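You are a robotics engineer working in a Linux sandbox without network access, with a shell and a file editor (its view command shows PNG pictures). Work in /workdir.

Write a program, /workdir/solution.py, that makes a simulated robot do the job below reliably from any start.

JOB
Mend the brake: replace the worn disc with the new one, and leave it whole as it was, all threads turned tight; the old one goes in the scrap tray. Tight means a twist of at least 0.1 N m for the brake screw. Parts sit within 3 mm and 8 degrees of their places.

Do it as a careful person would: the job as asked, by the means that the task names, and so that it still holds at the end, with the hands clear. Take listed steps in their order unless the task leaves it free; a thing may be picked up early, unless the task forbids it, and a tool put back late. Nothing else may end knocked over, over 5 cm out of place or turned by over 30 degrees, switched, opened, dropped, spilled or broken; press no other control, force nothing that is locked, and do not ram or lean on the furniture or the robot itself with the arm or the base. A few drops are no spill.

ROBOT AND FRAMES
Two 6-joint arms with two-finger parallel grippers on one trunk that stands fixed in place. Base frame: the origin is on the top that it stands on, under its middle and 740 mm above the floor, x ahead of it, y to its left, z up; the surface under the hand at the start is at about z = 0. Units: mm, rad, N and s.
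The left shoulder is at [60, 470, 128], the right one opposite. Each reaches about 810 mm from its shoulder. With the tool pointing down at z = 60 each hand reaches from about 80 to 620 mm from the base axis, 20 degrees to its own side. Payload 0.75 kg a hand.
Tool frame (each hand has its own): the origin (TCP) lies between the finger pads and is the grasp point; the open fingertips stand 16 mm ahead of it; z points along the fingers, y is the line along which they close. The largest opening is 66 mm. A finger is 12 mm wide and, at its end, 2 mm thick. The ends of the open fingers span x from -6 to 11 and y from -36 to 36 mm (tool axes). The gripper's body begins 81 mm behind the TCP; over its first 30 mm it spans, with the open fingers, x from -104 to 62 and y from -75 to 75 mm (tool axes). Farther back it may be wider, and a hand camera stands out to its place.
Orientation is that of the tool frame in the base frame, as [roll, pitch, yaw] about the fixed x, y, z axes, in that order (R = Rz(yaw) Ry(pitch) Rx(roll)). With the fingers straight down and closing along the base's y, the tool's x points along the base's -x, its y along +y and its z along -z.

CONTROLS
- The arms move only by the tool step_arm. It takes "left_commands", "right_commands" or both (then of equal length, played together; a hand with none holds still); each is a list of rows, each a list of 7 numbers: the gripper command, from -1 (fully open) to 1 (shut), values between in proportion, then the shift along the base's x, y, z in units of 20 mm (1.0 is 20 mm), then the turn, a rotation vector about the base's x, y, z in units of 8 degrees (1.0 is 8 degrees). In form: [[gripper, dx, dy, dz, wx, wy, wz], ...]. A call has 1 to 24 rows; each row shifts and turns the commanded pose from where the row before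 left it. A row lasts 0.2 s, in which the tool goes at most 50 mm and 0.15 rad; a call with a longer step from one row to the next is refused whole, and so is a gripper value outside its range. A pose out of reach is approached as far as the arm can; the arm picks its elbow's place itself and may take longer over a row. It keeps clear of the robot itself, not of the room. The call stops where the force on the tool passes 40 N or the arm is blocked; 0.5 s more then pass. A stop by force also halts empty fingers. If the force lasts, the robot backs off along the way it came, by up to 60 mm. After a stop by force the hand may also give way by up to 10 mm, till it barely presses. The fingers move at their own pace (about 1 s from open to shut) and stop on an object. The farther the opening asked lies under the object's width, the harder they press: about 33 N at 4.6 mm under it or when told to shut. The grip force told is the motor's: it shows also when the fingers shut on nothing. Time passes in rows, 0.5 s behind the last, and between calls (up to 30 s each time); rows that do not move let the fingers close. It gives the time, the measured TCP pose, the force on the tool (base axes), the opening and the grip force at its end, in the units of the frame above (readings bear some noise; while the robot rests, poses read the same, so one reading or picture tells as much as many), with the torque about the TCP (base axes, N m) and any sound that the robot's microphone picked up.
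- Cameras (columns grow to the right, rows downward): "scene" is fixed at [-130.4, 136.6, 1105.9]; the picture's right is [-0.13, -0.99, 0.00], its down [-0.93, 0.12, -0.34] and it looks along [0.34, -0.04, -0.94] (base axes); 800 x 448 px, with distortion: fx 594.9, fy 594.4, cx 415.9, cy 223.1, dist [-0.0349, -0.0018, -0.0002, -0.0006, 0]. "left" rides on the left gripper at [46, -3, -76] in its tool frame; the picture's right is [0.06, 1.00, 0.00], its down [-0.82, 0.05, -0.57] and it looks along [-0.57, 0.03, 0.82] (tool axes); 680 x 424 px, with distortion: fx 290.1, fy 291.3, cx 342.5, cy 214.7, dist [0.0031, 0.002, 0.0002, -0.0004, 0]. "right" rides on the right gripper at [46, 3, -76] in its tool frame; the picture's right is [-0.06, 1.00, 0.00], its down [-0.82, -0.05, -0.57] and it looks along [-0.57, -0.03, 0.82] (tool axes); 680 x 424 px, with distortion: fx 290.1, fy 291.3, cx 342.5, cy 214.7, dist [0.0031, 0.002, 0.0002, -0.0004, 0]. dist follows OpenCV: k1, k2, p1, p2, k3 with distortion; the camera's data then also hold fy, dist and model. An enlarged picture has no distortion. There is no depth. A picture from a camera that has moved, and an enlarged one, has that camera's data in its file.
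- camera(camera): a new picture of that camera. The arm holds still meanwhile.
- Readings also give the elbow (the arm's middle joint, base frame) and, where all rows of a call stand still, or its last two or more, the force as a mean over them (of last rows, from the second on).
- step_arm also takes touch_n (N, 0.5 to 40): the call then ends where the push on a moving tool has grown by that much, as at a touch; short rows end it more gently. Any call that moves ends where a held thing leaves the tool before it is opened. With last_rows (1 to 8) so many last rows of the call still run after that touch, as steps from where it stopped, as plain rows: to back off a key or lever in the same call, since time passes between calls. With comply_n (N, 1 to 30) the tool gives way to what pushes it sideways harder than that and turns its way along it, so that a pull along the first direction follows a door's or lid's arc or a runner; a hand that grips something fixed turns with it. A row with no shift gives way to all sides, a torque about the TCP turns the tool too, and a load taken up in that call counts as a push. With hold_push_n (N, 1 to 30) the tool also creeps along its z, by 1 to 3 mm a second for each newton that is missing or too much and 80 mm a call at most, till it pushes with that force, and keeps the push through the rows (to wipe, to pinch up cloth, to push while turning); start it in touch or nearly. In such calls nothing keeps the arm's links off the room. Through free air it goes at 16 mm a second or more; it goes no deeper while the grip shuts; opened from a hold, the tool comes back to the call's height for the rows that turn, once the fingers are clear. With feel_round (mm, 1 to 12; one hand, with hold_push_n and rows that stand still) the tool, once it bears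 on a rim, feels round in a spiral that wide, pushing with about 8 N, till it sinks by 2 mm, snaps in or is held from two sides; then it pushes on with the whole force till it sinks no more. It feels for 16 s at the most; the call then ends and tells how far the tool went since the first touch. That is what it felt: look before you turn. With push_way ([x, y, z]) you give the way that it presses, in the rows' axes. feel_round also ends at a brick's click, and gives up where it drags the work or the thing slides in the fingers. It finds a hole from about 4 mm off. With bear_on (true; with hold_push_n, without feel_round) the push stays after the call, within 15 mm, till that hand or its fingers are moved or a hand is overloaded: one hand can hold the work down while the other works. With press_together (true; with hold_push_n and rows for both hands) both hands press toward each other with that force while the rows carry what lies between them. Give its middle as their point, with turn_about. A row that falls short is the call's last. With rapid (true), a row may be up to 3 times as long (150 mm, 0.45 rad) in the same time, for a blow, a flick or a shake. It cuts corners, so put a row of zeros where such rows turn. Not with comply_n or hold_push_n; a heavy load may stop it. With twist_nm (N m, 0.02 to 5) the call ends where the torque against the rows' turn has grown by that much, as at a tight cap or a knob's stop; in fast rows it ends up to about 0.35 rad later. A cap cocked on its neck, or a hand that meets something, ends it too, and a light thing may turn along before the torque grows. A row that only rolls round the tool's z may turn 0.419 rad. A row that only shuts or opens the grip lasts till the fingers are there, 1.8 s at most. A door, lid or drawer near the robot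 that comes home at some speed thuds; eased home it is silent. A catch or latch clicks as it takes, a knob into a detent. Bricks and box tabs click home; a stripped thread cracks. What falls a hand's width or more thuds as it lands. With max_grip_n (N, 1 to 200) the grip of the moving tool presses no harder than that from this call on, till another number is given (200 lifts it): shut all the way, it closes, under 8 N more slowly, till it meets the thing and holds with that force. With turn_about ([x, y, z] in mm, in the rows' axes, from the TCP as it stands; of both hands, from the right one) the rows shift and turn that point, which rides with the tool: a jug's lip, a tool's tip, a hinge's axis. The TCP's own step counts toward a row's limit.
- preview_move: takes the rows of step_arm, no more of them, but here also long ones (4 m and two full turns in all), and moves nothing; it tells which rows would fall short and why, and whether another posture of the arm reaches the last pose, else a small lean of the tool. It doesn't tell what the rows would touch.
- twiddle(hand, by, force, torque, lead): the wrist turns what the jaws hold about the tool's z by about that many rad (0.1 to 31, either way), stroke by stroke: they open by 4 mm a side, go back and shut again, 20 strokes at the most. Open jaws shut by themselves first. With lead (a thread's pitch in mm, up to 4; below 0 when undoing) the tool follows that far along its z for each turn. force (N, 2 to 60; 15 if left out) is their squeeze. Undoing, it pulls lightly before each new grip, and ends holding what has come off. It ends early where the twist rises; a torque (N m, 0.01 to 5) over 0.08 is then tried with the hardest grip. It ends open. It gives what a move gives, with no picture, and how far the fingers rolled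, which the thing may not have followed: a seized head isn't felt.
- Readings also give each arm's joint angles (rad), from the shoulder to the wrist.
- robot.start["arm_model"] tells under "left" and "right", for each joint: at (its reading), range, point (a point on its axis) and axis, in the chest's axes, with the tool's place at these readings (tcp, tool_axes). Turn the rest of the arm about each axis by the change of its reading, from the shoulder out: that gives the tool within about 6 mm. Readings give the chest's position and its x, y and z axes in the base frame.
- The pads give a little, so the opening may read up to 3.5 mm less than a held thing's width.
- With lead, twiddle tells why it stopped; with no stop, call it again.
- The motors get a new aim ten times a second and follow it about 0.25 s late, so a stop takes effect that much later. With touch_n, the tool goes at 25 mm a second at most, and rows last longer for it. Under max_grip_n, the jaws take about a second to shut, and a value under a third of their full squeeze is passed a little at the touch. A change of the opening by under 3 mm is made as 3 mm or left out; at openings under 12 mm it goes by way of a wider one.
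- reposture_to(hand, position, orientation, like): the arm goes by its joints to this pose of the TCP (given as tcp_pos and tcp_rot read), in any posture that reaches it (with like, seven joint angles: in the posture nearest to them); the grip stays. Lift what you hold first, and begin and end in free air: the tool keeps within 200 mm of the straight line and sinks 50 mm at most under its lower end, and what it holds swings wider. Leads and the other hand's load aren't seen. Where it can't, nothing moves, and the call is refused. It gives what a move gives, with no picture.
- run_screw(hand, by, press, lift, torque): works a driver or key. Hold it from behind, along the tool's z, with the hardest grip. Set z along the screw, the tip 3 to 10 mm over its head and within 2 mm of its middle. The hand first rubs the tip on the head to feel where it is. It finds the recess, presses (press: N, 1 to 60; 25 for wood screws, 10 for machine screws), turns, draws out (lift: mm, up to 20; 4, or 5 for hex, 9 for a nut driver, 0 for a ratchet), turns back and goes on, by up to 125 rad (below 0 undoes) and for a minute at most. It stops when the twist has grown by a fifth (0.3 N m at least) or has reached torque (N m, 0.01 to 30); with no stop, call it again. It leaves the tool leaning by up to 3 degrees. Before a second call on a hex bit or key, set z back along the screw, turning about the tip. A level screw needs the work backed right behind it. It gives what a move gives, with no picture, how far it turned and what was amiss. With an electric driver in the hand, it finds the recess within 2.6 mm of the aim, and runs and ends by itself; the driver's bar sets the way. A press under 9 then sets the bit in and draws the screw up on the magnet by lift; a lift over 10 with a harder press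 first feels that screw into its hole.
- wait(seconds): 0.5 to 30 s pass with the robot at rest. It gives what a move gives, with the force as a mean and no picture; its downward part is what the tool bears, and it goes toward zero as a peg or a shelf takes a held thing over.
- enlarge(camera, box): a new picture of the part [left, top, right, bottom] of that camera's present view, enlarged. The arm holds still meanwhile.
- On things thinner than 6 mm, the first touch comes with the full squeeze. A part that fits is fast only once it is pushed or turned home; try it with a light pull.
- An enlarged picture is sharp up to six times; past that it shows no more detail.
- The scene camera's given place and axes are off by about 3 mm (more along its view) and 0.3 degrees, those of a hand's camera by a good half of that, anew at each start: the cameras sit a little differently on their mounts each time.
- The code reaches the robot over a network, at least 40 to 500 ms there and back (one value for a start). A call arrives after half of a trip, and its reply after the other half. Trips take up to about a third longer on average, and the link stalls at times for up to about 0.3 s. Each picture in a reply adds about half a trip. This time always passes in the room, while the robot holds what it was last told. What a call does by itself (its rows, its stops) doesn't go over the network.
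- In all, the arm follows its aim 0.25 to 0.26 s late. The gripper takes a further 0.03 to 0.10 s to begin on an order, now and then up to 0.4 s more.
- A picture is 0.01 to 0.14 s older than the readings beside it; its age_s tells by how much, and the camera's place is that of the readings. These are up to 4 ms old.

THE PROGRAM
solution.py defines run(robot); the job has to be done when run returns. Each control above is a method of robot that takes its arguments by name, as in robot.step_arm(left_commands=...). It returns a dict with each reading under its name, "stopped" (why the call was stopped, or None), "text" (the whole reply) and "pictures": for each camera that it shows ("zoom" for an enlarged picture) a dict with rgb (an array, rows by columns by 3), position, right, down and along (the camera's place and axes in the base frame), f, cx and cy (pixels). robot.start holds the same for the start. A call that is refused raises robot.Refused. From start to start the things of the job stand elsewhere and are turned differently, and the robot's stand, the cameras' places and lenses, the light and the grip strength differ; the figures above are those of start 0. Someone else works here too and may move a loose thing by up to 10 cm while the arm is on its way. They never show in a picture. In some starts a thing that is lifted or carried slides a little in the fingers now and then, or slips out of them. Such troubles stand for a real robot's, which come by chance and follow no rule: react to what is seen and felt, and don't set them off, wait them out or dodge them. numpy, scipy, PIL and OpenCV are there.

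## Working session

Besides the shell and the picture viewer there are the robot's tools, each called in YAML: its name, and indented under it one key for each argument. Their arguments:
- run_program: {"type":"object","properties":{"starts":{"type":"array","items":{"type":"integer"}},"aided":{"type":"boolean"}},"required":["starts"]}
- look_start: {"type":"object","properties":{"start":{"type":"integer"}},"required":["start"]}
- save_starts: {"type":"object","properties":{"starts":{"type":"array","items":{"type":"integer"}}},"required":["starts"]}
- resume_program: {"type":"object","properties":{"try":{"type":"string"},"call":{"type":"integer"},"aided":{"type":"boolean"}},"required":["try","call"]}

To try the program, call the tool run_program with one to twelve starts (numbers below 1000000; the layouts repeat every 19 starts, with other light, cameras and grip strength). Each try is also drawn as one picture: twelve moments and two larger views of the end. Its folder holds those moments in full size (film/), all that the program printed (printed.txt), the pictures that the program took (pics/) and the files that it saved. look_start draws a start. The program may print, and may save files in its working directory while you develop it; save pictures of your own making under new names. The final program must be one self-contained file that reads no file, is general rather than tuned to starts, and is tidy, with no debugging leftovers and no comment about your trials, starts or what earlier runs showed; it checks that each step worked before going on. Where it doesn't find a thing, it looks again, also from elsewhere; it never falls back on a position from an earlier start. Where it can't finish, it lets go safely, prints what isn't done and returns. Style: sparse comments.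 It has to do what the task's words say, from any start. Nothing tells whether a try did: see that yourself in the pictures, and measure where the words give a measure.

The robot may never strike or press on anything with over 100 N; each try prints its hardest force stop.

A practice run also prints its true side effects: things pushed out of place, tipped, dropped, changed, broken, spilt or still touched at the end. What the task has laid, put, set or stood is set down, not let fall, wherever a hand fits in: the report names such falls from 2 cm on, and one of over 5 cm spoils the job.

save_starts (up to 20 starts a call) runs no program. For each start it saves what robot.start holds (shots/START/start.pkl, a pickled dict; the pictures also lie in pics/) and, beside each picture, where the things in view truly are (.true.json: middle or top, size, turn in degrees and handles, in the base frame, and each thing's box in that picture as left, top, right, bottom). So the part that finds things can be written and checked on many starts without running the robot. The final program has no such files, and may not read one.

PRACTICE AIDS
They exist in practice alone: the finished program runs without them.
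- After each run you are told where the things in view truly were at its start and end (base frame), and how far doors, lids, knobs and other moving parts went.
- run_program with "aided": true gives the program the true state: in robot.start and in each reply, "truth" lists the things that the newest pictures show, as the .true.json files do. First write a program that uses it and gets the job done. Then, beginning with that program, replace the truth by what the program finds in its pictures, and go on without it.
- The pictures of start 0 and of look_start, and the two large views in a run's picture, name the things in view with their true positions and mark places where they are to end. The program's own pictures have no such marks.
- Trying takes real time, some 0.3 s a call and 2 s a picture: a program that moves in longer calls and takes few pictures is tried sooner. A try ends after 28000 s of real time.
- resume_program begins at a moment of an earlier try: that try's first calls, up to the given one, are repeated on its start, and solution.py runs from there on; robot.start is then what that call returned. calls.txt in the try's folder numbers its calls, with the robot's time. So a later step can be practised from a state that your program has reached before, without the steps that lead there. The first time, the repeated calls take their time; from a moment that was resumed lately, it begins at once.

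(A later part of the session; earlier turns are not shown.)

```bash
cd /workdir && sed -n 520,1060p solution.py
```

```text
        self.offset, self.shift, self.trusted = np.zeros(6), np.zeros(3), False
        self.droop = DROOP
        self.opening = OPEN
        self.focus = FINGERTIPS
        self.load, self.hold = None, None  # the thing in the hand, and its pose there
        self.front = 200.0  # how far ahead the table is known to be clear
        self.take(robot.start)
        self.aim, self.astray = self.read, True  # the commanded pose, and whether it is in doubt
        self.rest = hand_pose((280, 0.96 * self.points[0, 1], 310), np.pi)
        self.calibrate()

    def forward(self, q, jacobian=False):
        T, points, axes = np.eye(4), [], []
        for p, a, R in zip(self.points, self.axes, rot(self.axes * (q - self.zero)[:, None])):
            points.append(apply(T, p))
            axes.append(T[:3, :3] @ a)
            T = T @ pose(p - R @ p, R)
        T = T @ self.home
        if jacobian:
            return T, np.vstack([np.cross(axes, T[:3, 3] - np.array(points)).T, np.transpose(axes)])
        return T

    def command(self, q):
        return self.forward(np.clip(q, *self.limits.T))

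    def solve(self, T, q):
        q = np.array(q, float)
        for _ in range(40):
            now, J = self.forward(q, True)
            e = np.r_[T[:3, 3] - now[:3, 3], rotvec(T[:3, :3] @ now[:3, :3].T)]
            if np.abs(e).max() < 1e-5:
                break
            step = np.linalg.lstsq(J, e, rcond=None)[0]
            q += step * min(1.0, 0.4 / np.abs(step).max())
        return q

    def take(self, reply):
        self.reply, s = reply, self.side
        self.read = pose(reply[s + "_tcp_pos"], Rotation.from_euler("xyz", reply[s + "_tcp_rot"]).as_matrix())
        self.q = self.solve(self.read, np.array(reply[s + "_joint angles"])[JOINTS])
        self.width = reply[s + "_grip_width"]
        self.force = np.array(reply.get(s + "_mean force", reply[s + "_ft_force"]))
        self.twist = np.array(reply[s + "_torque"]) @ self.read[:3, 2]
        self.stopped = reply["stopped"]

    def pose_at(self, q):
        return pose(self.shift) @ self.forward(q + self.offset)

    @property
    def true(self):
        return self.pose_at(self.q)

    @property
    def tip(self):
        return tip_of(self.true)

    @property
    def roll(self):
        return self.spin * self.q[5]

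    @property
    def eye(self):
        return self.true @ self.mount

    @property
    def asked(self):
        """The joints of the commanded pose."""
        return self.solve(self.aim, self.q)

    @property
    def leverage(self):
        """How the working point and the tool's axes move with each joint."""
        T, J = self.forward(self.q + self.offset, True)
        J[:3] += np.cross(J[3:].T, T[:3, :3] @ self.focus).T
        return J

    @property
    def bias(self):
        """How far each joint's command has to lie from where it is to stay."""
        return self.droop + (self.load.weight * self.leverage[2] / STIFFNESS if self.load else 0)

    def correct(self, T):
        for _ in range(4):
            now, J = self.true, np.c_[self.forward(self.q + self.offset, True)[1], np.eye(6, 3)]
            step = DOUBT * (np.linalg.pinv(J * DOUBT) @ np.r_[T[:3, 3] - now[:3, 3], rotvec(T[:3, :3] @ now[:3, :3].T)])
            self.offset, self.shift, self.trusted = self.offset + step[:6], self.shift + step[6:], True

    def joints_for(self, T, near=None):
        return self.solve(pose(-self.shift) @ T, (self.q if near is None else near) + self.offset) - self.offset

    def reach(self, T, spare=0.0):
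        """Joint readings for a pose, or None where it is too near the arm's limits."""
        x, y, h = T[:3, 3] - WRIST * T[:3, 2] - self.points[1] - self.shift
        r, azimuth = np.hypot(x, y), np.arctan2(y, x)
        d, swing = np.hypot(r, h), self.axes[0, 2] * azimuth
        if not (SWING[0] + spare < swing - self.offset[0] < SWING[1] - spare and 190 < d < 580 - 400 * spare):
            return None
        upper = np.arctan2(r, h) - np.arccos((UPPER ** 2 + d * d - FORE ** 2) / (2 * UPPER * d))
        fore = np.arctan2(r, h) + np.arccos((FORE ** 2 + d * d - UPPER ** 2) / (2 * FORE * d))
        R = rot((0, -fore, 0)) @ rot((0, 0, -azimuth)) @ T[:3, :3]
        q = np.array([swing, upper - KINK, fore - upper + KINK, self.spin * np.arctan2(R[1, 2], R[0, 2]),
                      np.arccos(np.clip(R[2, 2], -1, 1)), self.spin * np.arctan2(R[2, 1], -R[2, 0])]) - self.offset
        q[5] = wrap(q[5])
        free = np.all((np.abs(q - self.limits.mean(1)) < np.ptp(self.limits, axis=1) / 2 - 0.07 - spare)[1:])
        return q if free and q[4] > 0.27 + spare else None

    def crowding(self, points):
        """How much a hand over points is in the way of its own arm's base."""
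        return np.maximum(0, 190 - np.linalg.norm((points - self.points[1])[..., :2], axis=-1)) / 15

    def first(self, poses, spare=0.0):
        """The first of some poses that is within reach, else the last."""
        return next((T for T in poses if self.reach(T, spare) is not None), poses[-1])

    def stance(self, point, focus, roll=0.0, spare=0.01):
        """The most upright pose within reach that brings a point of the tool to a place."""
        def joints(R, focus):
            T = pose(point - R @ focus, R)
            q = self.reach(T, spare)
            return self.reach(rolled(T, 1), spare) if q is None else q

        for tilt in np.radians(np.arange(0, 40, 0.5)):
            for toward in np.radians(np.arange(0, 360, 10)):
                q = joints(leaning(np.zeros(3), toward, tilt, 0)[:3, :3], focus * UP)
                if q is not None:
                    R = self.pose_at(np.r_[q[:5], roll * self.spin])[:3, :3]
                    if joints(R, focus) is not None:
                        return pose(point - R @ focus, R)
        raise Failed("a place is out of reach")

    def play(self, aims, **options):
        """Go through commanded poses, in as many rows as they need. False if that was cut short."""
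        aims = [P for start, end in zip([self.aim] + aims, aims) for P in line(start, end, 48, 0.145)]
        for first in range(0, len(aims), 24):
            rows, last = [], self.aim
            for aim in aims[first:first + 24]:
                turn = np.degrees(rotvec(aim[:3, :3] @ last[:3, :3].T)) / 8
                row = [1 - 2 * self.opening / OPEN, *(aim[:3, 3] - last[:3, 3]) / 20, *turn]
                rows.append([round(float(x), 6) for x in row])
                last = aim
            self.take(self.robot.step_arm(**{self.side + "_commands": rows}, **options))
            self.aim, self.astray = (self.read, True) if self.stopped else (last, self.astray)
            if self.load and (self.width < self.load.narrowest or "left the tool" in (self.stopped or "")):
                lost, self.load = self.load, None
                lost.T = self.true @ self.hold
                raise Failed(f"the {lost.name} slipped out of the hand")
            if self.stopped and not options:
                raise Failed(self.stopped)
            if self.stopped:
                return False
            if "out of reach" in self.reply["text"]:
                self.reposture(self.q + self.bias)
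                return False
        return True

    def learn(self, change):
        self.droop = DROOP + np.clip(self.droop + change - DROOP, -0.025, 0.025)

    def move(self, T, pace=35.0):
        q = self.joints_for(T)
        lead = FRICTION_BAND * np.clip((q - self.q) / 0.01, -1, 1) * 0.8
        aims = line(self.aim, self.command(q + self.bias + lead), pace)
        before = self.q
        if self.play(aims + aims[-1:] * (len(aims) > 1)):
            self.learn(np.clip(q - self.q, -0.015, 0.015) * 0.4 * (np.abs(q - before) > 0.03))

    def follow(self, poses):
        """Go through close-set poses, leading each joint across its friction band."""
        aims, last = [self.aim], self.q
        for T in poses:
            q = self.joints_for(T, last)
            lead = FRICTION_BAND * np.clip((q - last) / 0.004, -1, 1) * 0.7
            aims.append(self.command(q + self.bias + lead))
            last = q
        return self.play(aims[1:] + aims[-1:])

    def wind(self, roll, pace=0.41, **options):
        """Turn the wrist alone to a roll."""
        q = self.asked
        angles = np.linspace(q[5], self.spin * roll, 2 + int(abs(self.spin * roll - q[5]) / pace))
        return self.play([self.command(np.r_[q[:5], angle]) for angle in angles[1:]], **options)

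    def above(self, T, by):
        """The pose from which sinking leads to T."""
        return self.pose_at(self.joints_for(T) + by * np.eye(6)[1] / self.leverage[2, 1])

    def sink(self, by, q=None):
        """Go down (or up) by the shoulder alone; friction keeps the other joints where they are, or at q."""
        lift = np.eye(6)[1] / self.leverage[2, 1]
        start = np.where(lift, self.q, self.q if q is None else q) + self.bias - np.sign(by * lift) * FRICTION_BAND
        return self.play([self.command(start - z * lift) for z in np.r_[np.linspace(0, by, 2 + int(abs(by) / 3)), by]])

    def creep(self, T, push):
        """Sink to T in steps (or rise, with a push below 0). False where something holds against that push."""
        q, way, lever = self.q, np.sign(push), abs(self.leverage[2, 1])
        step = pace = np.clip(0.013 * lever, 3, 4.5)
        while (left := -way * self.miss(T)[0][2]) > 0:
            self.sink(way * step, q)
            borne = way * (self.force[2] + (self.load.weight if self.load else 0)) - SHOULDER_DRAG / lever
            if left + way * self.miss(T)[0][2] > 1:
                step = pace
            elif borne > abs(push) or step > pace + 0.03 * lever:
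                return False
            else:
                step += 0.007 * lever
        return True

    def reposture(self, q):
        """Go by the joints. This also fixes the commanded pose where it is not known."""
        q = np.clip(q, *(self.limits + (0.02, -0.02)).T)
        aim = self.forward(q)
        angles = Rotation.from_matrix(aim[:3, :3]).as_euler("xyz")
        self.take(self.robot.reposture_to(hand=self.side, position=aim[:3, 3].tolist(), orientation=angles.tolist(),
                                          like=np.insert(q, 2, 0).tolist()))
        self.aim, self.astray = (self.read, True) if self.stopped else (aim, False)

    def hull(self, T):
        load = [apply(self.hold, self.load.corners)] if self.load else []
        return apply(T, np.vstack([finger_points(self.opening, [0]), BODY_POINTS, *load]))

    def tucked(self, q):
        """Joint readings with the hand and its load drawn back from the leaflet, which leans away beyond the front."""
        T = self.pose_at(q)
        x, y, z = self.hull(T).T
        over = (x - z / 2 - self.front - 30)[(np.abs(y) < 340) & (z < 285)].max(initial=0)
        for P in (pose((-by, 0, 0)) @ T for by in np.arange(over, 0, -15)):
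            if self.reach(P, 0.01) is not None:
                return self.joints_for(P, q)
        return q

    def lifted(self, q, level):
        """Joint readings with the hand and its load raised above level: straight up, or else by the shoulder."""
        for _ in range(2):
            T = self.pose_at(q)
            short = max(0, level - self.hull(T)[:, 2].min())
            if self.reach(raised(T, short), -0.01) is None:
                q = q + short * np.eye(6)[1] / self.forward(q, True)[1][2, 1]
            else:
                q = self.joints_for(raised(T, short), q)
        return q

    def travel(self, T, level=135.0, pace=35.0):
        """Go to T by the joints, keeping above level."""
        if self.reach(T, -0.03) is None:
            raise Failed("a place is out of reach")
        last = self.lifted(self.reach(T, -0.03), level)
        for _ in range(3):
            aims, first = [self.aim], self.lifted(self.q, level)
            for q in np.linspace(first, last, int(2 + np.abs(last - first)[:5].max() / 0.12 + abs(last - first)[5] / 0.5)):
                aims += line(aims[-1], self.command(self.tucked(self.lifted(q, level)) + self.bias), pace)
            if self.play(aims[1:] + aims[-1:]) or np.linalg.norm(self.tip - tip_of(self.pose_at(last))) < 25:
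                if self.astray or np.abs(self.asked - self.q - self.bias).max() > 0.045:
                    self.reposture(self.q + self.bias)
                return self.move(T, pace)
        raise Failed("the arm does not get through")

    def grip(self, opening):
        self.opening = opening
        self.play([self.aim])
        return self.width

    def limit_grip(self, force):
        self.play([self.aim] * 2, max_grip_n=force)

    def miss(self, T):
        """How far the working point (mm) and the tool's axes (degrees) are from a pose."""
        now = self.true
        return apply(T, self.focus) - apply(now, self.focus), np.degrees(rotvec(T[:3, :3] @ now[:3, :3].T))

    def settle(self, T, across=0.6, along=1.0, angle=0.8, tries=14):
        """Bring the hand to a pose in free air, leading each joint across its friction band."""
        droop = self.droop
        for n in range(tries):
            d, a = self.miss(T)
            slack = 1 + max(0, n - tries / 2) / tries * 2
            if np.hypot(*d[:2]) < across * slack and abs(d[2]) < along * slack and np.abs(a).max() < angle * slack:
                return True
            scale = 1 / np.r_[across, across, along, np.radians([angle] * 3)]
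            J, e = self.leverage * scale[:, None], np.r_[d, np.radians(a)] * scale
            best = None
            for code in range(1, 64):
                used = [j for j in range(6) if code >> j & 1]
                step = np.linalg.lstsq(J[:, used], e, rcond=None)[0]
                cost = np.sum((J[:, used] @ step - e) ** 2) + np.sum((J[:, used] * 0.0015) ** 2)
                if best is None or cost < best[0]:
                    best = cost, used, step
            step = np.zeros(6)
            step[best[1]] = best[2]
            wanted, way = self.q + step, np.sign(step)
            push = self.command(wanted + self.bias + way * FRICTION_BAND)
            before = self.q
            if not self.play([push]) or np.linalg.norm(self.force) > 22:
                break
            short = np.clip(wanted - self.q, -0.012, 0.012)
            stuck = (way != 0) & (np.abs(self.q - before) < 0.001)
            self.learn(np.where(way != 0, 0.5 * short + stuck * way * 0.001, 0.3 * short))
        self.droop = (droop + self.droop) / 2
        return False

    def picture(self, around=None, margin=1.15):
        view = super().picture(around, margin)
        view.blind = cv2.dilate(silhouette(view, self.true, finger_bulk(self.width)), np.ones((7, 7)))
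        return view

    def calibrate(self):
        """Find where the camera really sits from the outline of the open fingers."""
        T, share, _ = fit_pose([self.lens], finger_edges(self.width), self.read, (4, 4, 4, 0.01, 0.01, 0.01),
                               reaches=(24, 8, 2))
        self.mount = inv(T if share > 0.7 else self.read) @ self.lens.T


# ---------------------------------------------------------------- things

WORKSPACE, BOUNCE = 460.0, 320.0  # how far the things of the job lie from the trunk, or else from where they fell
PITCH = 34.0  # from the shaft to each screw
HEAD_TOP, THREAD = 103.0, 4.0
FRAME = [slab("base", 60, 50, 0, 14, 1), slab("body", 30, 30, 14, 66, 2, 0), slab("top", 46, 31, 66, 76, 1),
         Rim("face", oblong(59, 49, 14.05)), Rim("face", oblong(45, 30, 76.05))]
PLATE = [Solid("plate", [lozenge(84), lozenge(92)])]
BORES = [Rim("bore", circle(r, 92.05, x)) for x, r in ((0, 4.8), (PITCH, 6), (-PITCH, 6))]
HOUSING = [Solid("flange", [lozenge(92), lozenge(98.5), lozenge(99, .5)]), drum("boss", 19, 99, 112, bevel=1),
           Rim("face", circle(18, 112.05)), Rim("hole", circle(5.45, 112.05)), *(drum("head", 5.3, 99, 105, x, 1, 0.0) for x in (PITCH, -PITCH))]
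COVER = PLATE + HOUSING
BARE = FRAME + [Solid("cover", [lozenge(76), lozenge(99), circle(19, 112)], 0)]
TRUNK = [drum("foot", 52, 0, 75), drum("pole", 32, 75, 180)]
HEAD = [drum("head", 5.3, 99, 103, bevel=1.1), Rim("top", circle(4.2, 103.05))]
STUDS = [drum("shaft", 4, 84, 104, bevel=0.8), Rim("end", circle(3.2, 104.05)),
         *(drum("post", 5.5, 76, 92, x, 0.8) for x in (PITCH, -PITCH)), *(Rim("top", circle(r, 92.05, x)) for x in (PITCH, -PITCH) for r in (3.9, 4.65))]
HUB = [Solid("hub", [oblong(7, 7, 76), oblong(7, 7, 83.2), oblong(6.2, 6.2, 84)], 0), Rim("top", oblong(6.2, 6.2, 84.05))]
LINING = [drum("disc", 23, 76, 84), Rim("core", circle(14, 84.05))]
WHOLE = FRAME + LINING + COVER
DISC = [drum("disc", 23, -4, 4), Rim("core", circle(14, 4.05)), Rim("hole", oblong(7.4, 7.4, 4.05))]
TRAY = [Solid("tray", [rounded(65, 54.6, 7.8, z) for z in (0, 26.4)]),
        Rim("brim", rounded(65, 54.6, 7.8, 26.45)), Rim("inside", rounded(62.7, 52.3, 5.7, 26.45))]


def squarish(r, z, power=2.7):
    points = circle(1, 0, n=40)
    return points * r / (np.abs(points) ** power).sum(1, keepdims=True) ** (1 / power) + z * UP


# The driver's frame: the origin at its tip, z toward its handle, x up as it lies.
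DRIVER = [Solid("shaft", [circle(r, z, n=24) for z, r in ((0, 0.7), (3, 2.5), (6, 3), (103, 3))]),
          Solid("collar", [squarish(r, z) for z, r in ((101.8, 7), (104, 10.6), (107, 12), (111, 12.1), (117, 11.1))]),
          Solid("waist", [squarish(10.9, z) for z in (112, 130)], 0),
          Solid("grip", [squarish(r, z) for z, r in ((126.1, 11.8), (136, 13.5), (146, 14.75), (156, 15), (187, 15.1),
                                                     (195, 14.6), (199, 13.3), (202, 8.2), (203.6, 4))]),
          Rim("band", squarish(11.9, 126)), Rim("band", squarish(15.2, 186.8))]


def lying(point, yaw, at):
    """The driver lying level, with the place that is at mm from its tip on a point."""
    return flat(*point, yaw) @ pose((at, 0, 0), np.c_[UP, (0, 1, 0), (-1, 0, 0)])


def driver_guesses(view):
    """Poses in which the handle's blue collar, dark grip and blue end all fall on their colours."""
    blue, dark = colour_mask(view, "blue"), colour_mask(view, "dark")
    marks = [(z, blue) for z in (108, 114, 120, 191, 195, 199)] + [(z, dark & ~blue) for z in range(134, 184, 8)]
    for patch in patches(view, "blue", 30, 80, 2200):
        for at in (114, 195):
            poses = [lying((*patch[:2, 3], 24), yaw, at) for yaw in np.radians(np.arange(0, 360, 3))]
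            uv = view.pixels(np.vstack([apply(T, [(6, 0, z) for z, _ in marks]) for T in poses]))
            hits = [mask[round(v), round(u)] if seen else 0.4
                    for (u, v), seen, (_, mask) in zip(uv, view.inside(uv), marks * len(poses))]
            score = np.reshape(hits, (len(poses), -1)).mean(1)
            best = np.argmax(sum(np.roll(score, k) for k in range(-4, 5)))
            if score[best] > 0.6:
                yield poses[best]


class Thing:
    """Something to be found and handled; T is its pose as last seen."""

    def __init__(self, name, body, pivot, heights, spread, turns, guesses, least=0.6, narrowest=0.0, weight=0.0):
        self.name, self.body, self.pivot, self.heights, self.spread = name, body, np.array(pivot, float), heights, spread
        self.turns, self.least, self.narrowest, self.weight = turns, least, narrowest, weight
        self.guesses = guesses or self.outlines
        points = np.vstack([piece.points for piece in body])
        low, high = points.min(0), points.max(0)
        self.corners = np.array([np.where([k & 1, k & 2, k & 4], high, low) for k in range(8)])
        self.T, self.seated, self.lost = None, False, False

    @property
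    def middle(self):
        return apply(self.T, self.pivot)

    def off(self, T, point):
        return np.linalg.norm(apply(T, self.pivot) - point)

    def may_lie(self, T):
        at = apply(T, self.pivot)
        return np.hypot(*at[:2]) < WORKSPACE or self.T is not None and np.hypot(*(at - self.middle)[:2]) < BOUNCE

    def differs(self, T, by, degrees):
        return self.off(T, self.middle) > by or abs(wrap(heading(T) - heading(self.T))) > np.radians(degrees)

    def settled(self, T, way=UP):
        """T shifted along a way to a height at which the thing can lie."""
        z = apply(T, self.pivot)[2]
        return pose(way * (np.clip(z, *self.heights) - z) / way[2]) @ T

    def fit(self, view, guesses, reach, others=(), turns=(0,), doubt=1.0, least=None):
        """The thing's pose near one of the guesses, or None where the picture doesn't bear it out."""
        spread = np.multiply(self.spread, doubt)
        T, share, count = best_fit(locate(view, self.body, [spun(guess, self.pivot, turn) for turn in np.radians(turns)],
                                          spread, others, reach, self.pivot) for guess in guesses)
        if reach > 15 and share < 0.88 and isinstance(self, Part) and self.T is not None:
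            tilted = locate(view, self.body, self.cocked(T), spread, others, 0, self.pivot)
            T, share, count = tilted if tilted[1] > max(share + 0.08, 0.7) else (T, share, count)
        return T if share > (least or self.least) and count > (50 if least else 20) else None


class Part(Thing):
    """A flat part, gripped across its middle. In its own frame, its underside is at foot and the fingertips go to level.
    Its last snug mm onto the motor are a close fit."""

    def __init__(self, name, body, foot, level, span, snug, weight, ways, tilts, sides, turns, guesses):
        super().__init__(name, body, (0, 0, foot + 4), (4, 15), (8, 8, 6, 6, 6, 6), turns, guesses, 0.6, span - 10, weight)
        self.foot, self.span, self.snug = foot, span, snug
        self.length, self.radius = self.corners[-1, :2]
        self.grips = []
        for toward, awkward in ways:
            for tilt in tilts:
                H = leaning(level * UP, np.radians(toward), np.radians(tilt), 5.2 - abs(tilt) / 12)
                for side in sides:
                    axis = pose(level * UP) @ flat(0, 0, 0, np.radians(toward))
                    swung = axis @ pose(R=rot((np.radians(side), 0, 0))) @ inv(axis) @ H
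                    self.grips.append((awkward + (tilt / 28) ** 2 - min(tilt, 0) / 30 + (side / 5) ** 2, raised(swung, 0.25 * abs(side))))
        self.grips.sort(key=lambda grip: grip[0])

    def outlines(self, view):
        """The few places on the table, around where the part was last, at which its edges show best."""
        x, y, found = *self.middle[:2], []
        guesses = [flat(x, y, 2 - self.foot, turn) for turn in np.radians(self.turns)]
        for T in search_pose(view.from_above(np.array([x, y, 10]), 300), self.body, guesses, (), 260, self.pivot, 0, 3):
            if all(self.off(T, apply(other, self.pivot)) > 40 for other in found):
                found.append(T)
        return found[:3]

    def cocked(self, T):
        """T tilted every way."""
        at = pose(self.pivot)
        return [T @ at @ pose(R=rot(0.35 * axis)) @ inv(at) for axis in circle(1, 0, n=6)]


def by_colour(kind, z, least, most, up=0.0):
    return lambda view: (raised(T, up) for T in patches(view, kind, z, least, most))


def block(T, top, a=0.0, b=0.0, r=0.0, x=0.0, y=0.0):
    """A rounded box that stands on the table, for keeping clear of things."""
    return (*apply(T, (x, y, 0))[:2], heading(T), a, b, r, top)


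def gaps(points, blocks):
    """Distance of points (..., 3) from the nearest block."""
    x, y, yaw, a, b, r, top = np.array(blocks).T
    dx, dy = points[..., :1] - x, points[..., 1:2] - y
    u, v = np.abs(dx * np.cos(yaw) + dy * np.sin(yaw)) - a, np.abs(dy * np.cos(yaw) - dx * np.sin(yaw)) - b
    side = np.hypot(np.maximum(u, 0), np.maximum(v, 0)) + np.minimum(np.maximum(u, v), 0) - r
    over = points[..., 2:] - top
    return (np.hypot(np.maximum(side, 0), np.maximum(over, 0)) + np.minimum(np.maximum(side, over), 0)).min(-1)


# ---------------------------------------------------------------- finding things

# x, outward, camera's azimuth
LOOKOUTS = [(270, 230, 0), (270, 40, 0), (220, 330, 90), (140, 330, 150), (250, 150, -60), (280, 450, 180), (340, 560, 0)]
STEADY = (0.15, 0.15, 0.02, 0.03, 0.03, 0.08)  # what is left of the motor's spread after a short move


class Bench:
    """The arms, the cameras and what is known of the things on the table."""

    def __init__(self, robot):
        self.robot = robot
        self.arms = [Arm(robot, side) for side in ("left", "right")]
        self.scene = Camera(robot, "scene")
        self.motor = Thing("motor", WHOLE, (0, 0, 90), (90, 90), (8, 8, 8, 3, 3, 4), range(0, 180, 7), self.motor_guesses, 0.6)
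        self.driver = Thing("driver", DRIVER, (0, 0, 150), (15, 25), (8, 8, 8, 4, 4, 6), (0, -3, 3, -6, 6, -10, 10),
                            driver_guesses, 0.45, 12, 1.0)
        self.tray = Thing("tray", TRAY, (0, 0, 25), (25, 25), (8, 8, 6, 2, 2, 6), range(0, 180, 7),
                          by_colour("red", 18, 4000, 30000), 0.5)
        self.worn, self.new = (Part(name, DISC, -4, -2.5, 46, 8, 0.7, [(a, 0) for a in range(0, 360, 10)], range(-68, 37, 4), [0],
                                    range(0, 90, 10), colour and by_colour(colour, 12, 450, 3000, 10))
                               for name, colour in (("worn disc", None), ("new disc", "orange")))
        self.cover, self.housing, self.plate = (
            Part(name, body, foot, *measures, [(a + b, (a / wide) ** 2) for a in range(-wide, wide + 1, 7) for b in (0, 180)],
                 range(0, 37, 4), [0, -4, 4], range(0, 180, 7), colour and by_colour(colour, 25, 900, 7000, -foot))
            for name, body, colour, foot, *measures, wide in (("cover", COVER, "green", 84, 85.5, 50, 8, 4.5, 28),
                                                              ("housing", HOUSING, "green", 92, 102.5, 38, 5, 2.8, 42),
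                                                              ("plate", PLATE + BORES, None, 84, 85.5, 50, 8, 1.7, 28)))
        self.layers = [self.cover]  # the housing goes along on the plate, unless they come apart
        self.worn.seated = self.cover.seated = self.housing.seated = self.plate.seated = True
        self.rack = None  # where the driver belongs, while it is away
        self.missed = []  # where hands have stood in vain for a part
        self.refuge = None  # where the part in the hand can be set down
        self.busy = self.motor  # the thing that is being handled

    def seats(self, part):
        M = self.motor.T
        if part.body is DISC:
            return [M @ flat(0, 0, 80, k * np.pi / 2) for k in range(4)]
        return [M, rolled(M, np.pi)] if part is self.plate else [M]

    def seat(self, part, seated):
        for piece in (part, self.plate, self.housing) if part is self.cover else (part,):
            piece.seated = seated
        disc = LINING if self.worn.seated or self.new.seated else HUB
        self.motor.body = FRAME + disc + (PLATE if self.plate.seated else []) + (HOUSING if self.housing.seated else STUDS)

    def where(self, part):
        return self.seats(part)[0] if part.seated else part.T

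    def aloft(self, part, T=None):
        """Whether a part is up on the motor, not down on the table."""
        return apply(self.where(part) if T is None else T, part.pivot)[2] > 50

    def blocks(self, moving):
        M, S, D = self.motor.T, self.tray.T, self.driver.T
        found = [block(M, 0, 900, 900), block(np.eye(4), 75, r=52), block(np.eye(4), 600, r=32),
                 *(block(pose(arm.points[1]), top, r=r) for arm in self.arms for top, r in ((25, 100), (190, 68))),
                 block(M, 14, 60, 50), block(M, 76, 46, 31), block(M, 112, r=5),
                 *(block(M, 92, r=5.5, x=x) for x in (PITCH, -PITCH)),
                 *(block(S, 30, 2, 55, x=x) for x in (63, -63)), *(block(S, 30, 65, 2, y=y) for y in (53, -53)),
                 block(facing(D, UP) @ pose((0, 0, 102), np.c_[UP, (0, -1, 0), (1, 0, 0)]), 15 if self.holder(self.driver) else 40, 88, r=16)]
        for part in (*self.layers, self.worn, self.new):
            if part is not moving and not part.lost:
                T = self.where(part)
                found.append(block(T, apply(T, part.corners)[:, 2].max(), part.length - part.radius, r=part.radius))
        return found

    def motor_guesses(self, view):
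        if self.motor.body is BARE:
            return [pose((x, y, 0)) @ self.motor.T for x in range(-90, 91, 30) for y in range(-90, 91, 30)]
        return patches(view, "green", 103, 900, 14000)

    def clutter(self, thing):
        """Known things that may be taken for a part: the shiny tray for its colour, the others for its outline."""
        if thing is self.new and thing.T is None and not self.tray.lost:
```

```bash
cd /workdir && sed -n 1060,1580p solution.py
```

```text
        if thing is self.new and thing.T is None and not self.tray.lost:
            return [(self.tray.T, TRAY)]
        loose = [other for other in (self.driver, self.new, self.worn, self.layers[0]) if not (other.lost or other.seated or self.holder(other))]
        known = thing in (self.worn, self.plate)
        return [(np.eye(4), TRUNK), (self.motor.T, BARE[1:]), *((other.T, other.body) for other in loose)] if known else []

    def spot(self, thing, camera, view):
        """Look closer at whatever may be the thing in a wide view."""
        last, clutter = np.array([150.0, 0, 0]) if thing.T is None else thing.middle, self.clutter(thing)
        guesses = [T for T in thing.guesses(view.without(clutter)) if thing.may_lie(T)]
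        if thing not in (self.worn, self.plate):
            guesses.sort(key=lambda T: thing.off(T, last))
        for _ in range(6):
            if not guesses:
                break
            place = apply(guesses[0], thing.pivot)
            here = [T for T in guesses if thing.off(T, place) < 40]
            guesses = [T for T in guesses if thing.off(T, place) >= 40]
            close = camera.picture(np.vstack([apply(T, thing.corners) for T in here]), 1.3).without(clutter)
            here = [T for T in thing.guesses(close) if thing.off(T, place) < 40] or here
            T = thing.fit(close, here, 16, turns=thing.turns, least=0.75 if thing in (self.new, self.worn, self.plate) else None)
            if T is not None:
                if thing is not self.driver and thing.T is not None and T[:3, 0] @ thing.T[:3, 0] < 0:
                    T = rolled(T, np.pi)
                doubtful = close.T[:3, 3] - place if camera is self.scene else UP
                thing.T, thing.lost = thing.settled(T, doubtful), False
                return True
        return False

    def lookouts(self, near):
        """Cameras to search with: a hand's over a likely place, the fixed one, and the hands' from several sides."""
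        free = [arm for arm in self.arms if not arm.load]
        for arm in free:
            arm.opening = OPEN
        for roll in () if near is None else (1.6, -1.6):
            arm = min(free, key=lambda arm: np.linalg.norm(arm.points[0] - near))
            with suppress(Failed):
                self.go(arm, arm.stance(near * (1, 1, 0), np.array([-25, 0, 230]), roll, 0.05))
                yield arm
        self.park(*free)
        yield self.scene
        for (x, out, azimuth), arm in product(LOOKOUTS, free):
            side = np.sign(arm.rest[1, 3])
            T = hand_pose((x, side * out, 250), side * np.radians(azimuth))
            if arm.reach(T) is not None:
                self.go(arm, T, 200)
                yield arm

    def find(self, *things, near=None):
        """Gives the camera that found the last of the things."""
        for thing in things:
            thing.lost = True
        for camera in self.lookouts(near):
            view = camera.picture()
            things = [thing for thing in things if not self.spot(thing, camera, view)]
            if not things:
                return camera
        raise Failed("not found: " + ", ".join(thing.name for thing in things))

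    def other(self, arm):
        return self.arms[arm is self.arms[0]]

    def holder(self, thing):
        return next((arm for arm in self.arms if arm.load is thing), None)

    def park(self, *arms):
        for arm in arms:
            if np.linalg.norm(arm.tip - tip_of(arm.rest)) > 40:
                arm.travel(arm.rest)

    def go(self, arm, T, level=135.0):
        """Travel with the other arm out of the way."""
        self.park(self.other(arm))
        arm.travel(T, level)

    def bare_ground(self, arm, moving):
        """A grid of points on an arm's side of the table, and a function that tells how much free ground lies around points."""
        side, blocks = np.sign(arm.rest[1, 3]), self.blocks(moving)[1:] + [block(self.tray.T, 30, 65, 55)]
        arm.opening = arm.opening if arm.load else OPEN
        self.go(arm, hand_pose((190, side * 210, 220) if arm.load else (260, side * 210, 340), 0), 200)
        view = arm.picture()
        if arm.load:
            view.blind |= cv2.dilate(silhouette(view, arm.true @ arm.hold, moving.body), np.ones((15, 15)))
        X = np.stack(np.meshgrid(np.arange(60, 340, 2.0), side * np.arange(-40, 440, 2.0), 4.0, indexing="ij"), -1)[:, :, 0]
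        uv = view.pixels(X.reshape(-1, 3))
        tone = view.sample(view.tone, uv.reshape(*X.shape[:2], 2))
        edge = np.hypot(*(cv2.Sobel(cv2.GaussianBlur(tone, (0, 0), 0.8), cv2.CV_32F, k, 1 - k) / 8 for k in (0, 1))).max(2)
        bare = (edge < np.clip(3 * np.median(edge), 3.5, 7)) & view.inside(uv).reshape(edge.shape) & (gaps(X, blocks) > 5)
        room = 2 * cv2.distanceTransform(np.pad(bare, 1).astype(np.uint8), cv2.DIST_L2, 5)[1:-1, 1:-1]
        return X, lambda points: view.sample(room, ((points - X[0, 0]) / (2, 2 * side, 1))[..., 1::-1])

    def align(self, arm, view, reach, others=()):
        """Correct an arm's readings by how its camera sees the motor."""
        M = self.motor.T
        for reach, doubt, least in [(reach, 1, None), (45, 1, None)] if reach else [(0, STEADY, 0.75), (0, 0.35, None), (25, 1, None)]:
            T = self.motor.fit(view, [M], reach, others, (0, -4, 4, -8, 8) if reach else (0,), doubt, least)
            if T is not None and arm.trusted and self.motor.differs(T, 20, 6):
                self.motor.T = flat(*apply(T, self.motor.pivot)[:2], 0, heading(T))
                raise Failed("the motor has moved")
            if T is not None:
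                arm.correct(M @ inv(T) @ arm.true)
                view.T = arm.eye
                return view
        raise Failed("the motor is not where it was")

    def sight(self, arm, reach, others=()):
        marks = apply(self.motor.T, np.vstack([oblong(60, 50, 14), oblong(46, 31, 100)]))
        return self.align(arm, arm.picture(marks, 1.05 + reach / 60), reach, others)

    def overlook(self, arm, roll):
        self.go(arm, arm.stance(self.motor.middle + 22 * UP, np.array([-25, 0, 100]), np.clip(roll, -2.7, 2.7), 0.05))

    def find_motor(self):
        """Find the motor; if it stands somewhere new, let both hands see it there."""
        before = self.motor.T
        if self.find(self.motor) is not self.scene:
            self.find(self.motor, near=self.motor.middle)
        if before is not None and not self.motor.differs(before, 8, 5):
            self.motor.T = before
            return False
        self.motor.T = flat(*self.motor.middle[:2], 0, heading(self.motor.T))
        for arm in self.arms:
            arm.trusted = False
            for roll in (0.0, 1.2, -1.2) * (arm.load is None):
                self.overlook(arm, roll)
                with suppress(Failed):
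                    self.sight(arm, 25)
                    break
        self.park(*self.arms)
        return True

    def survey(self):
        for arm in self.arms:
            arm.reposture(arm.reach(arm.rest))
        if all(self.find_motor() for _ in range(4)):
            raise Failed("the motor keeps moving")
        self.find(self.tray, self.driver, self.new)
        for arm in self.arms:
            arm.front = 70 + max(self.motor.middle[0], self.driver.middle[0])


# ---------------------------------------------------------------- the driver

ACROSS, ALONG = 119.0, 114.5  # where the two grips lie on the handle
NARROW = 26.5  # an opening that just clears it
AXIS = np.outer(np.linspace(0, 204, 9), UP)


def crosswise(depth, back=0.0, side=0.0):
    """A hand across the driver's waist, its fingertips depth past the axis, in the driver's frame."""
    R = rot((0, -back, 0)) @ np.c_[UP, (0, 1, 0), (-1, 0, 0)]
    return flat(0, 0, 0, side) @ pose((-depth, 0, ACROSS) - R @ (PAD, 0, TIP), R)


def gape(side):
    return 35 - 5 * np.sin(abs(side))


def room_beside(side, opening=NARROW):
    """The depth to which the lower finger of a leaning hand clears the board and its rails."""
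    sin, cos, outer = np.sin(abs(side)), np.cos(side), opening / 2 + 1.65
    board = (14.5 - outer * sin) / cos
    rail = 11 * cos - 20.5 * sin + (20.5 * cos + 11 * sin - outer) / 0.45
    return min(10.0, min(board, rail) - sin)


def lengthwise(turn):
    """A hand that holds the driver from behind, its fingertips against the collar."""
    return flat(0, 0, 0, turn) @ pose((-PAD, 0, ALONG + TIP), np.diag([1.0, -1.0, -1.0]))


def from_behind(arm):
    return arm.hold[2, 2] < -0.7


def askew(arm):
    """Whether a driver held from behind has worked its way toward the pads' edge, or tilted."""
    return abs(apply(arm.hold, ALONG * UP)[0] - PAD) > 6 or lean(arm.hold) > 9


def hinged(T, by):
    """A hand turned about the line between its fingertips."""
    return T @ pose(FINGERTIPS, rot((0, by, 0))) @ pose(-FINGERTIPS)


def swayed(D, widest):
    return [spun(D, (0, 0, 150), turn) for turn in np.radians(sorted(range(-widest, widest + 1, 3), key=abs))]


class Passing(Bench):
    """One hand picks the driver up across its waist; the other takes it over from behind, to turn it."""

    def see_driver(self, arm, D, reach=0, slide=0, holder=None, views=None):
        """The driver's pose near D. Its bands look alike from behind, so fits start all along it."""
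        def strayed(T):
            return np.linalg.norm(apply(inv(D) @ T, np.outer((40, 200), UP))[:, :2], axis=1).max()

        views, pivot, fits, leeway = views or [arm.picture()], self.driver.pivot, [], 10 + 1.5 * reach
        fingers = [Solid("finger", [apply(inv(holder.hold), f.points)], 0) for f in finger_bulk(holder.width)] if holder else []
        for reach, widest, rolls in ((reach, 9 * (reach > 15), [0]), (reach + 8, 9, [0, -22, 22, 45]), (reach + 20, 18, [0, 45])):
            near = locate(views[0], DRIVER + fingers, swayed(D, widest), self.driver.spread, (), reach, pivot)[0] if reach else D
            fits += [fit_pose(views, DRIVER, rolled(backed(near, z), roll), (3, 3, 4, 2, 2, 6), [(near, fingers)], (12, 6, 3, 2), pivot)
                     for z in np.arange(-slide, slide + 1, 3) for roll in np.radians(rolls)]
            T, share, count = best_fit(fits, lambda T: 1 - min(1, strayed(T) / leeway) ** 2 / 4)
            if share > 0.8:
                break
        if share < 0.55 or count < 20:
            raise Failed("the driver is not where it should be")
        if holder:
            holder.hold = rolled(holder.hold, heading(inv(D) @ T))
        return T

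    def check_hold(self, arm, slide=0, views=None):
        """See how the driver sits in the hand. From behind, the opening tells best how far it stands out."""
        views = views or [arm.picture()]
        D = self.see_driver(arm, arm.true @ arm.hold, 0, slide, None, views)
        if from_behind(arm):
            out = (inv(arm.true) @ D)[2, 3] - ALONG - TIP
            D = backed(D, np.clip(out, -0.5, 1 + 1.2 * max(0, arm.width - 22.4)) - out)
            D = fit_pose(views, DRIVER, D, (3, 3, 0.03, 2, 2, 1), (), (10, 5, 3, 2), self.driver.pivot)[0]
        arm.hold = inv(arm.true) @ D
        return D

    def grip_driver(self, arm, D, H, opening, holder=None, deeper=0.0):
        """Close a hand across the driver from 70 mm off, looking on the way. Narrowed, it may go deeper first."""
        up = D[:3, 0]
        D = holder.true @ holder.hold if holder else D
        for back, reach, within in ((30, 25, 2.0), (5, 8, 1.0), (0, None, 1.0)):
            D = D if reach is None else self.see_driver(arm, D, reach, 0, holder)
            T = facing(D, up) @ H
            arm.opening = opening
            if back:
                arm.move(backed(T, back + 2), 20)
            arm.settle(backed(T, back), within, 1.5 * within, 2.5, 6 if back else 3)
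        if np.linalg.norm(arm.miss(T)[0]) > 5 + deeper / 2:
            raise Failed("the driver was missed")
        if deeper > 1.5:
            arm.grip(NARROW)
            arm.follow([backed(T, -deeper)])
        if opening > 42:
            holder.limit_grip(6)
        arm.grip(0)
        if opening > 42:
            holder.limit_grip(200)
        if not 19 < arm.width < (27.5 if holder and from_behind(holder) else 35):
            raise Failed("the driver was missed")
        arm.load, arm.hold = self.driver, inv(arm.true) @ D
        return facing(D, up)

    def unhindered(self, points):
        """Whether points of a hand or of the driver are clear of the tall things."""
        M = self.motor.T
        return gaps(points, [block(np.eye(4), 75, r=52), block(np.eye(4), 600, r=32), block(M, 14, 60, 50), block(M, 112, 46, 31),
                             block(self.tray.T, 30, 65, 55), block(flat(self.arms[0].front + 100, 0, 0), 280, 20, 250)]).min() > 3

    def approaches(self, arms, D, spare, careful=True):
        """The ways to a grip across the driver at D, the best first: an arm, and its lean backward and sideways."""
        def cost(choice):
            arm, back, side = choice
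            far = np.linalg.norm(arm.rest[:3, 3] - D[:3, 3]) / 1000 - 5 * bool(self.rack and self.rack[0] is arm)
            return far + abs(side) + 1.5 * back + max(0, 4.5 - room_beside(side)) / 5

        hand = np.vstack([BODY_POINTS, finger_points(36, (0, 20, 45))])
        for arm, back, side in sorted(product(arms, np.radians(range(0, 31, 5)), np.radians(range(-60, 61))), key=cost):
            poses = [backed(D @ crosswise(room_beside(side), back, side), by) for by in (0, 60)]
            if all(arm.reach(T, spare) is not None and (not careful or self.unhindered(apply(T, hand))) for T in poses):
                yield arm, back, side

    def approach(self, arms, D, spare):
        for careful in (True, False):
            for way in self.approaches(arms, D, spare, careful):
                return way
        raise Failed("the driver is out of reach")

    def ahead(self, arm, T):
        """A hand with the driver at T, moved forward to where a driver that falls stays within reach."""
        while tip_of(T)[0] < 100:
            P = pose((20, 0, 0)) @ T
            if arm.reach(P, 0.02) is None or not self.unhindered(np.vstack([apply(P, BODY_POINTS), apply(P @ arm.hold, AXIS)])):
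                break
            T = P
        return T

    def pick_driver(self):
        if self.driver.lost:
            raise Failed("the driver is not found")
        D = facing(self.driver.T, UP)
        arm, back, side = self.approach(self.arms, D, 0.0)
        arm.opening, arm.focus = OPEN, FINGERTIPS
        self.go(arm, backed(D @ crosswise(room_beside(side), back, side), 60))
        D = facing(self.see_driver(arm, D, 25), UP)
        arm, back, side = self.approach([arm], D, 0.022)
        depth = room_beside(side, gape(side))
        D = self.grip_driver(arm, D, crosswise(depth, back, side), gape(side), None, room_beside(side) - depth)
        self.rack = self.rack or (arm, D, back, side, (arm.offset, arm.shift))
        arm.move(raised(arm.true, 40), 15)
        arm.move(self.ahead(arm, arm.true), 20)
        self.check_hold(arm)
        return arm

    def lay_driver(self, arm):
        _, D, back, side, (arm.offset, arm.shift) = self.rack
        level = D @ inv(facing(arm.hold, inv(crosswise(0, back, side))[:3, 0]))
        T = arm.first([hinged(level, by) for by in sorted(np.arange(-0.4, 0.45, 0.05), key=abs)], -0.01)
        sag = ACROSS * np.linalg.norm(rotvec(inv(T) @ level))
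        self.go(arm, self.ahead(arm, raised(T, 35 + sag)))
        arm.move(raised(T, 35 + sag), 20)
        arm.settle(raised(T, 12 + sag), 1.5, 3, 1.5, 6)
        arm.follow([raised(T, z) for z in np.r_[np.arange(8 + sag, 0, -4), 0, -3]])
        arm.load, self.driver.T = None, D
        arm.grip(max(gape(side), arm.width + 6))
        arm.move(backed(arm.true, 45), 15)
        self.driver.T = self.see_driver(arm, D, 10)
        if self.driver.off(D, self.driver.middle) > 25:
            raise Failed("the driver did not stay in its place")

    def hold_driver(self):
        """Gives the arm that holds the driver. A grip across it is for the arm that reaches its rack."""
        self.busy = self.driver
        arm = self.holder(self.driver) or self.pick_driver()
        return arm if from_behind(arm) or arm is self.rack[0] else self.hand_over(arm)

    def meeting(self, giver):
        """Where the driver is passed, with its x toward one arm and its handle toward the other; and that other's grip."""
        side = np.sign(giver.rest[1, 3])
        x, z = unit(np.array([[0, side, 1.0], [0, -side, 1.0]]))
        P = pose(np.array([235, 0, 260]) - 140 * z, np.c_[x, np.cross(z, x), z])
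        return P, max((lengthwise(turn) for turn in (np.pi / 2, -np.pi / 2)), key=lambda K: (P @ K)[0, 0])

    def pass_on(self, giver):
        taker = self.other(giver)
        P, K = self.meeting(giver)
        self.go(giver, P @ inv(facing(giver.hold, -UP)))
        D, toward, views = self.check_hold(giver), -giver.true[:3, 2], []
        taker.opening, taker.focus = 50, FINGERTIPS
        taker.travel(facing(D, toward) @ K @ pose((22, 0, -130)), 250)
        for back, reach, within in ((85, 25, 2.0), (30, 8, 1.2), (3, 0, 1.0), (0, 0, 0.7), (-1, 0, 0.7), (-2, 0, 0.7)):
            views = [taker.picture()] + views[:1] * (back < 30)
            D = self.see_driver(taker, D, reach, 9, giver, views)
            T = backed(facing(D, toward) @ K, back)
            if back > 0:
                taker.move(backed(T, 3), 20)
            taker.settle(T, within, 1.5 * within, 1.5 * within, 6)
            taker.opening = 42
            if back <= 0 and np.linalg.norm(taker.miss(T)[0]) < 3:
                if 19 < taker.grip(0) < 26.5 - back:
                    break
                taker.grip(42)
        else:
            raise Failed("the driver was not taken over")
        taker.load, taker.hold, giver.load = self.driver, inv(taker.true) @ D, None
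        giver.grip(48)
        giver.move(backed(giver.true, 55), 20)
        giver.travel(giver.rest, 200)
        self.check_hold(taker, 6)
        return taker

    def take_across(self, holder, D, H, opening):
        arm = self.other(holder)
        arm.opening, arm.focus = opening + 10, FINGERTIPS
        arm.travel(backed(D @ H, 70), 220)
        self.grip_driver(arm, D, H, opening, holder)
        wide, far = (44, 115) if from_behind(holder) else (36, 55)
        holder.load = None
        holder.grip(wide)
        holder.move(backed(holder.true, far), 25)
        holder.travel(holder.rest, 250)
        self.check_hold(arm)
        return arm

    def pass_back(self, holder):
        """A driver that has worked toward the pads' edge is pushed back between them by the closing fingers."""
        _, _, back, side, _ = self.rack
        (P, K), holder.focus = self.meeting(self.other(holder)), FINGERTIPS
        self.go(holder, P @ K)
        D = facing(self.check_hold(holder), (holder.true @ inv(K))[:3, 0])
        off = apply(inv(D) @ holder.true, (PAD, 0, TIP))[1]
        return self.take_across(holder, D, pose((0, off / 2, 0)) @ crosswise(room_beside(side), back), 38 + abs(off))

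    def hand_over(self, holder):
        """From one grip across the driver to another, farther up its handle."""
        side = np.sign(holder.rest[1, 3])
        own, other = (unit(np.array([0, way * side, 0.85])) for way in (1, -1))
        self.go(holder, facing(lying((200, 0, 270), 0, ACROSS), own) @ inv(facing(holder.hold, -UP)), 295)
        D = facing(self.check_hold(holder), other)
        farther = 40 + 40 * np.clip(-holder.hold[2, 2], 0, 0.5)
        return self.take_across(holder, D, pose(farther * UP) @ crosswise(6), 42)

    def fetch_driver(self):
        """Gives the arm that holds the driver ready for turning. A grip across it that has swung or is off its waist is taken anew."""
        arm = self.holder(self.driver)
        swung = arm and not from_behind(arm) and self.check_hold(arm)[:3, 2] @ arm.true[:3, 2] < -0.4
        arm = self.hold_driver()
        if swung or not from_behind(arm) and apply(inv(arm.hold), FINGERTIPS)[2] > ACROSS + 18:
            self.return_driver()
            arm = self.hold_driver()
        if from_behind(arm) and askew(arm):
            arm = self.pass_back(arm)
        return arm if from_behind(arm) else self.pass_on(arm)

    def return_driver(self):
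        if not self.rack:
            return
        arm = self.hold_driver()
        arm = self.pass_back(arm) if from_behind(arm) else arm
        self.lay_driver(arm)
        self.rack = None
        self.park(arm)


# ---------------------------------------------------------------- the screws

ROLL = 2.9  # the wrist's travel either way in a stroke
IN, OUT = 1, -1
PRESS = 15.0
TIGHT = 0.28  # N m at the wrist: what the job asks, the wrist's own friction and a margin
GUARD = 0.35  # N m that end a fast stroke
GAIN, FULL = 0.75, 0.93  # how far a stroke moves a screw: as a rule, and at the most


class Screw:
    """How far a screw stands over its seat: as reckoned, at the least and at the most."""

    def __init__(self, end):
        self.end, self.misses = end, 0
        self.place(0, 0, 0)

    def place(self, rise, least, most):
        self.rise, self.least, self.most = np.clip([rise, least, most], 0, THREAD)
        self.home = None  # the way in which it has been turned to the end

    def turned(self, way, gain):
        self.place(self.rise - way * gain, self.least - FULL * (way == IN), self.most + FULL * (way == OUT))

    def finish(self, way):
        self.place(*[THREAD * (way == OUT)] * 3)
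        self.home = way


def head_rise(view, T, end):
    """How far a screw's head stands over the flange of a housing at T, seen from aside."""
    fits = (fit_pose([view], HEAD, T @ flat(end * PITCH, 0, z), (0.2, 0.2, 2, 0.3, 0.3, 0.1), [(T, COVER[:3])], (6, 3, 2), HEAD_TOP * UP)
            for z in np.arange(0, 4.6, 0.75))
    return (inv(T) @ best_fit(fits)[0])[2, 3]


class Screwing(Passing):
    def head(self, screw):
        return apply(self.motor.T, (screw.end * PITCH, 0, HEAD_TOP + screw.rise))

    def watch_tip(self, arm, reach, slide=0):
        """See the driver in the hand and the motor behind it."""
        marks = np.vstack([apply(self.motor.T, oblong(55, 45, 76)), apply(arm.true @ arm.hold, (0, 0, 30))])
        close = arm.picture(marks, 1.1 + reach / 60)
        D = self.check_hold(arm, slide, [close, arm.picture()] if slide else [close])
        arm.focus = arm.hold[:3, 3]
        self.align(arm, close, reach, [(D, DRIVER)])

    def tip_from(self, arm, point):
        return apply(arm.true, arm.focus) - point

    def set_on(self, head, roll):
        """Bring the bit over a screw's head, with the wrist at a roll."""
        for _ in range(2):
            arm = self.fetch_driver()
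            arm.focus = arm.hold[:3, 3]
            if np.linalg.norm(self.tip_from(arm, head)) < 22:
                arm.wind(roll)
            else:
                self.go(arm, arm.stance(head + 26 * UP, arm.focus, roll), 122)
                self.watch_tip(arm, 25, 3)
                arm.move(arm.stance(head + 10 * UP, arm.focus, roll))
            self.watch_tip(arm, 0)
            if not askew(arm):
                break
        height = np.clip(self.tip_from(arm, head)[2], 5.5, 8)
        arm.settle(arm.stance(head + height * UP, arm.focus, arm.roll), 0.9, 2.5, 2.0, 6)
        return arm

    def stroke(self, screw, start, way, gain, turn):
        """Lower the bit by the shoulder alone, bring the wrist's axis over it, press, turn and draw out.

        Gives what turn gives, or None where the bit was off the screw."""
        head = self.head(screw)
        arm = self.set_on(head, start)
        J, free, height = arm.leverage[:3], arm.q + arm.bias, self.tip_from(arm, head)[2]
        lift, push = np.eye(6)[1] / J[2, 1], J.T @ arm.true[:3, 2] / STIFFNESS
        shift = np.r_[np.linalg.solve(J[:, :3], arm.true[:3, :2] @ arm.focus[:2]), 0, 0, 0]
        touch = free - np.sign(lift) * FRICTION_BAND - (height + 2.5) * lift + 3 * push
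        arm.play([arm.command(q) for q in ((free + touch) / 2, touch, touch)])
        (x, y, z), outcome = self.tip_from(arm, head), None
        if np.hypot(x, y) < 3 and abs(z) < 7.5:
            firm = touch + np.where(lift, PRESS - np.clip(arm.force[2], 2, 20), PRESS - 5) * push
            arm.play([arm.command(firm + shift + FRICTION_BAND * np.clip(shift / 0.004, -1, 1) * (lift == 0))])
            outcome = turn(arm)
            outcome = outcome if self.tip_from(arm, head)[2] > z - 5 else None
            screw.turned(way, gain * (outcome is not None))
        clear = 12 if outcome is None or arm.stopped else max(2.5, self.tip_from(arm, head)[2] + 5)
        slack = arm.spin * np.sign(arm.twist) * (0.06 + min(0.15, abs(arm.twist) / 4))
        up = np.r_[free[:5], arm.q[5] + slack] + np.sign(lift) * FRICTION_BAND + (clear + 2 - height) * lift
        for _ in range(4):
            arm.play([arm.command(up)] * 2)
            if self.tip_from(arm, head)[2] > clear:
                break
            up += 3 * lift
        if arm.astray:
            arm.reposture(np.r_[up[:5], arm.q[5]])
        screw.misses = (screw.misses + 1) * (outcome is None)
        if screw.misses % 6 == 5:
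            raise Failed("the bit does not stay on a screw")
        return outcome

    def whirl(self, screw, start, gain, *ways):
        """A fast stroke. False where it met resistance."""
        return self.stroke(screw, start, ways[-1], gain, lambda arm: all(arm.wind(way * ROLL, 0.29, twist_nm=GUARD) for way in ways))

    def snug(self, screw, twist):
        """A stroke in steps. Gives how far the wrist turned till it met a twist."""
        def turn(arm):
            return next((by for by in np.linspace(0, 2 * ROLL, 20)[1:] if arm.wind(by - ROLL) and -arm.twist > twist), np.inf)
```

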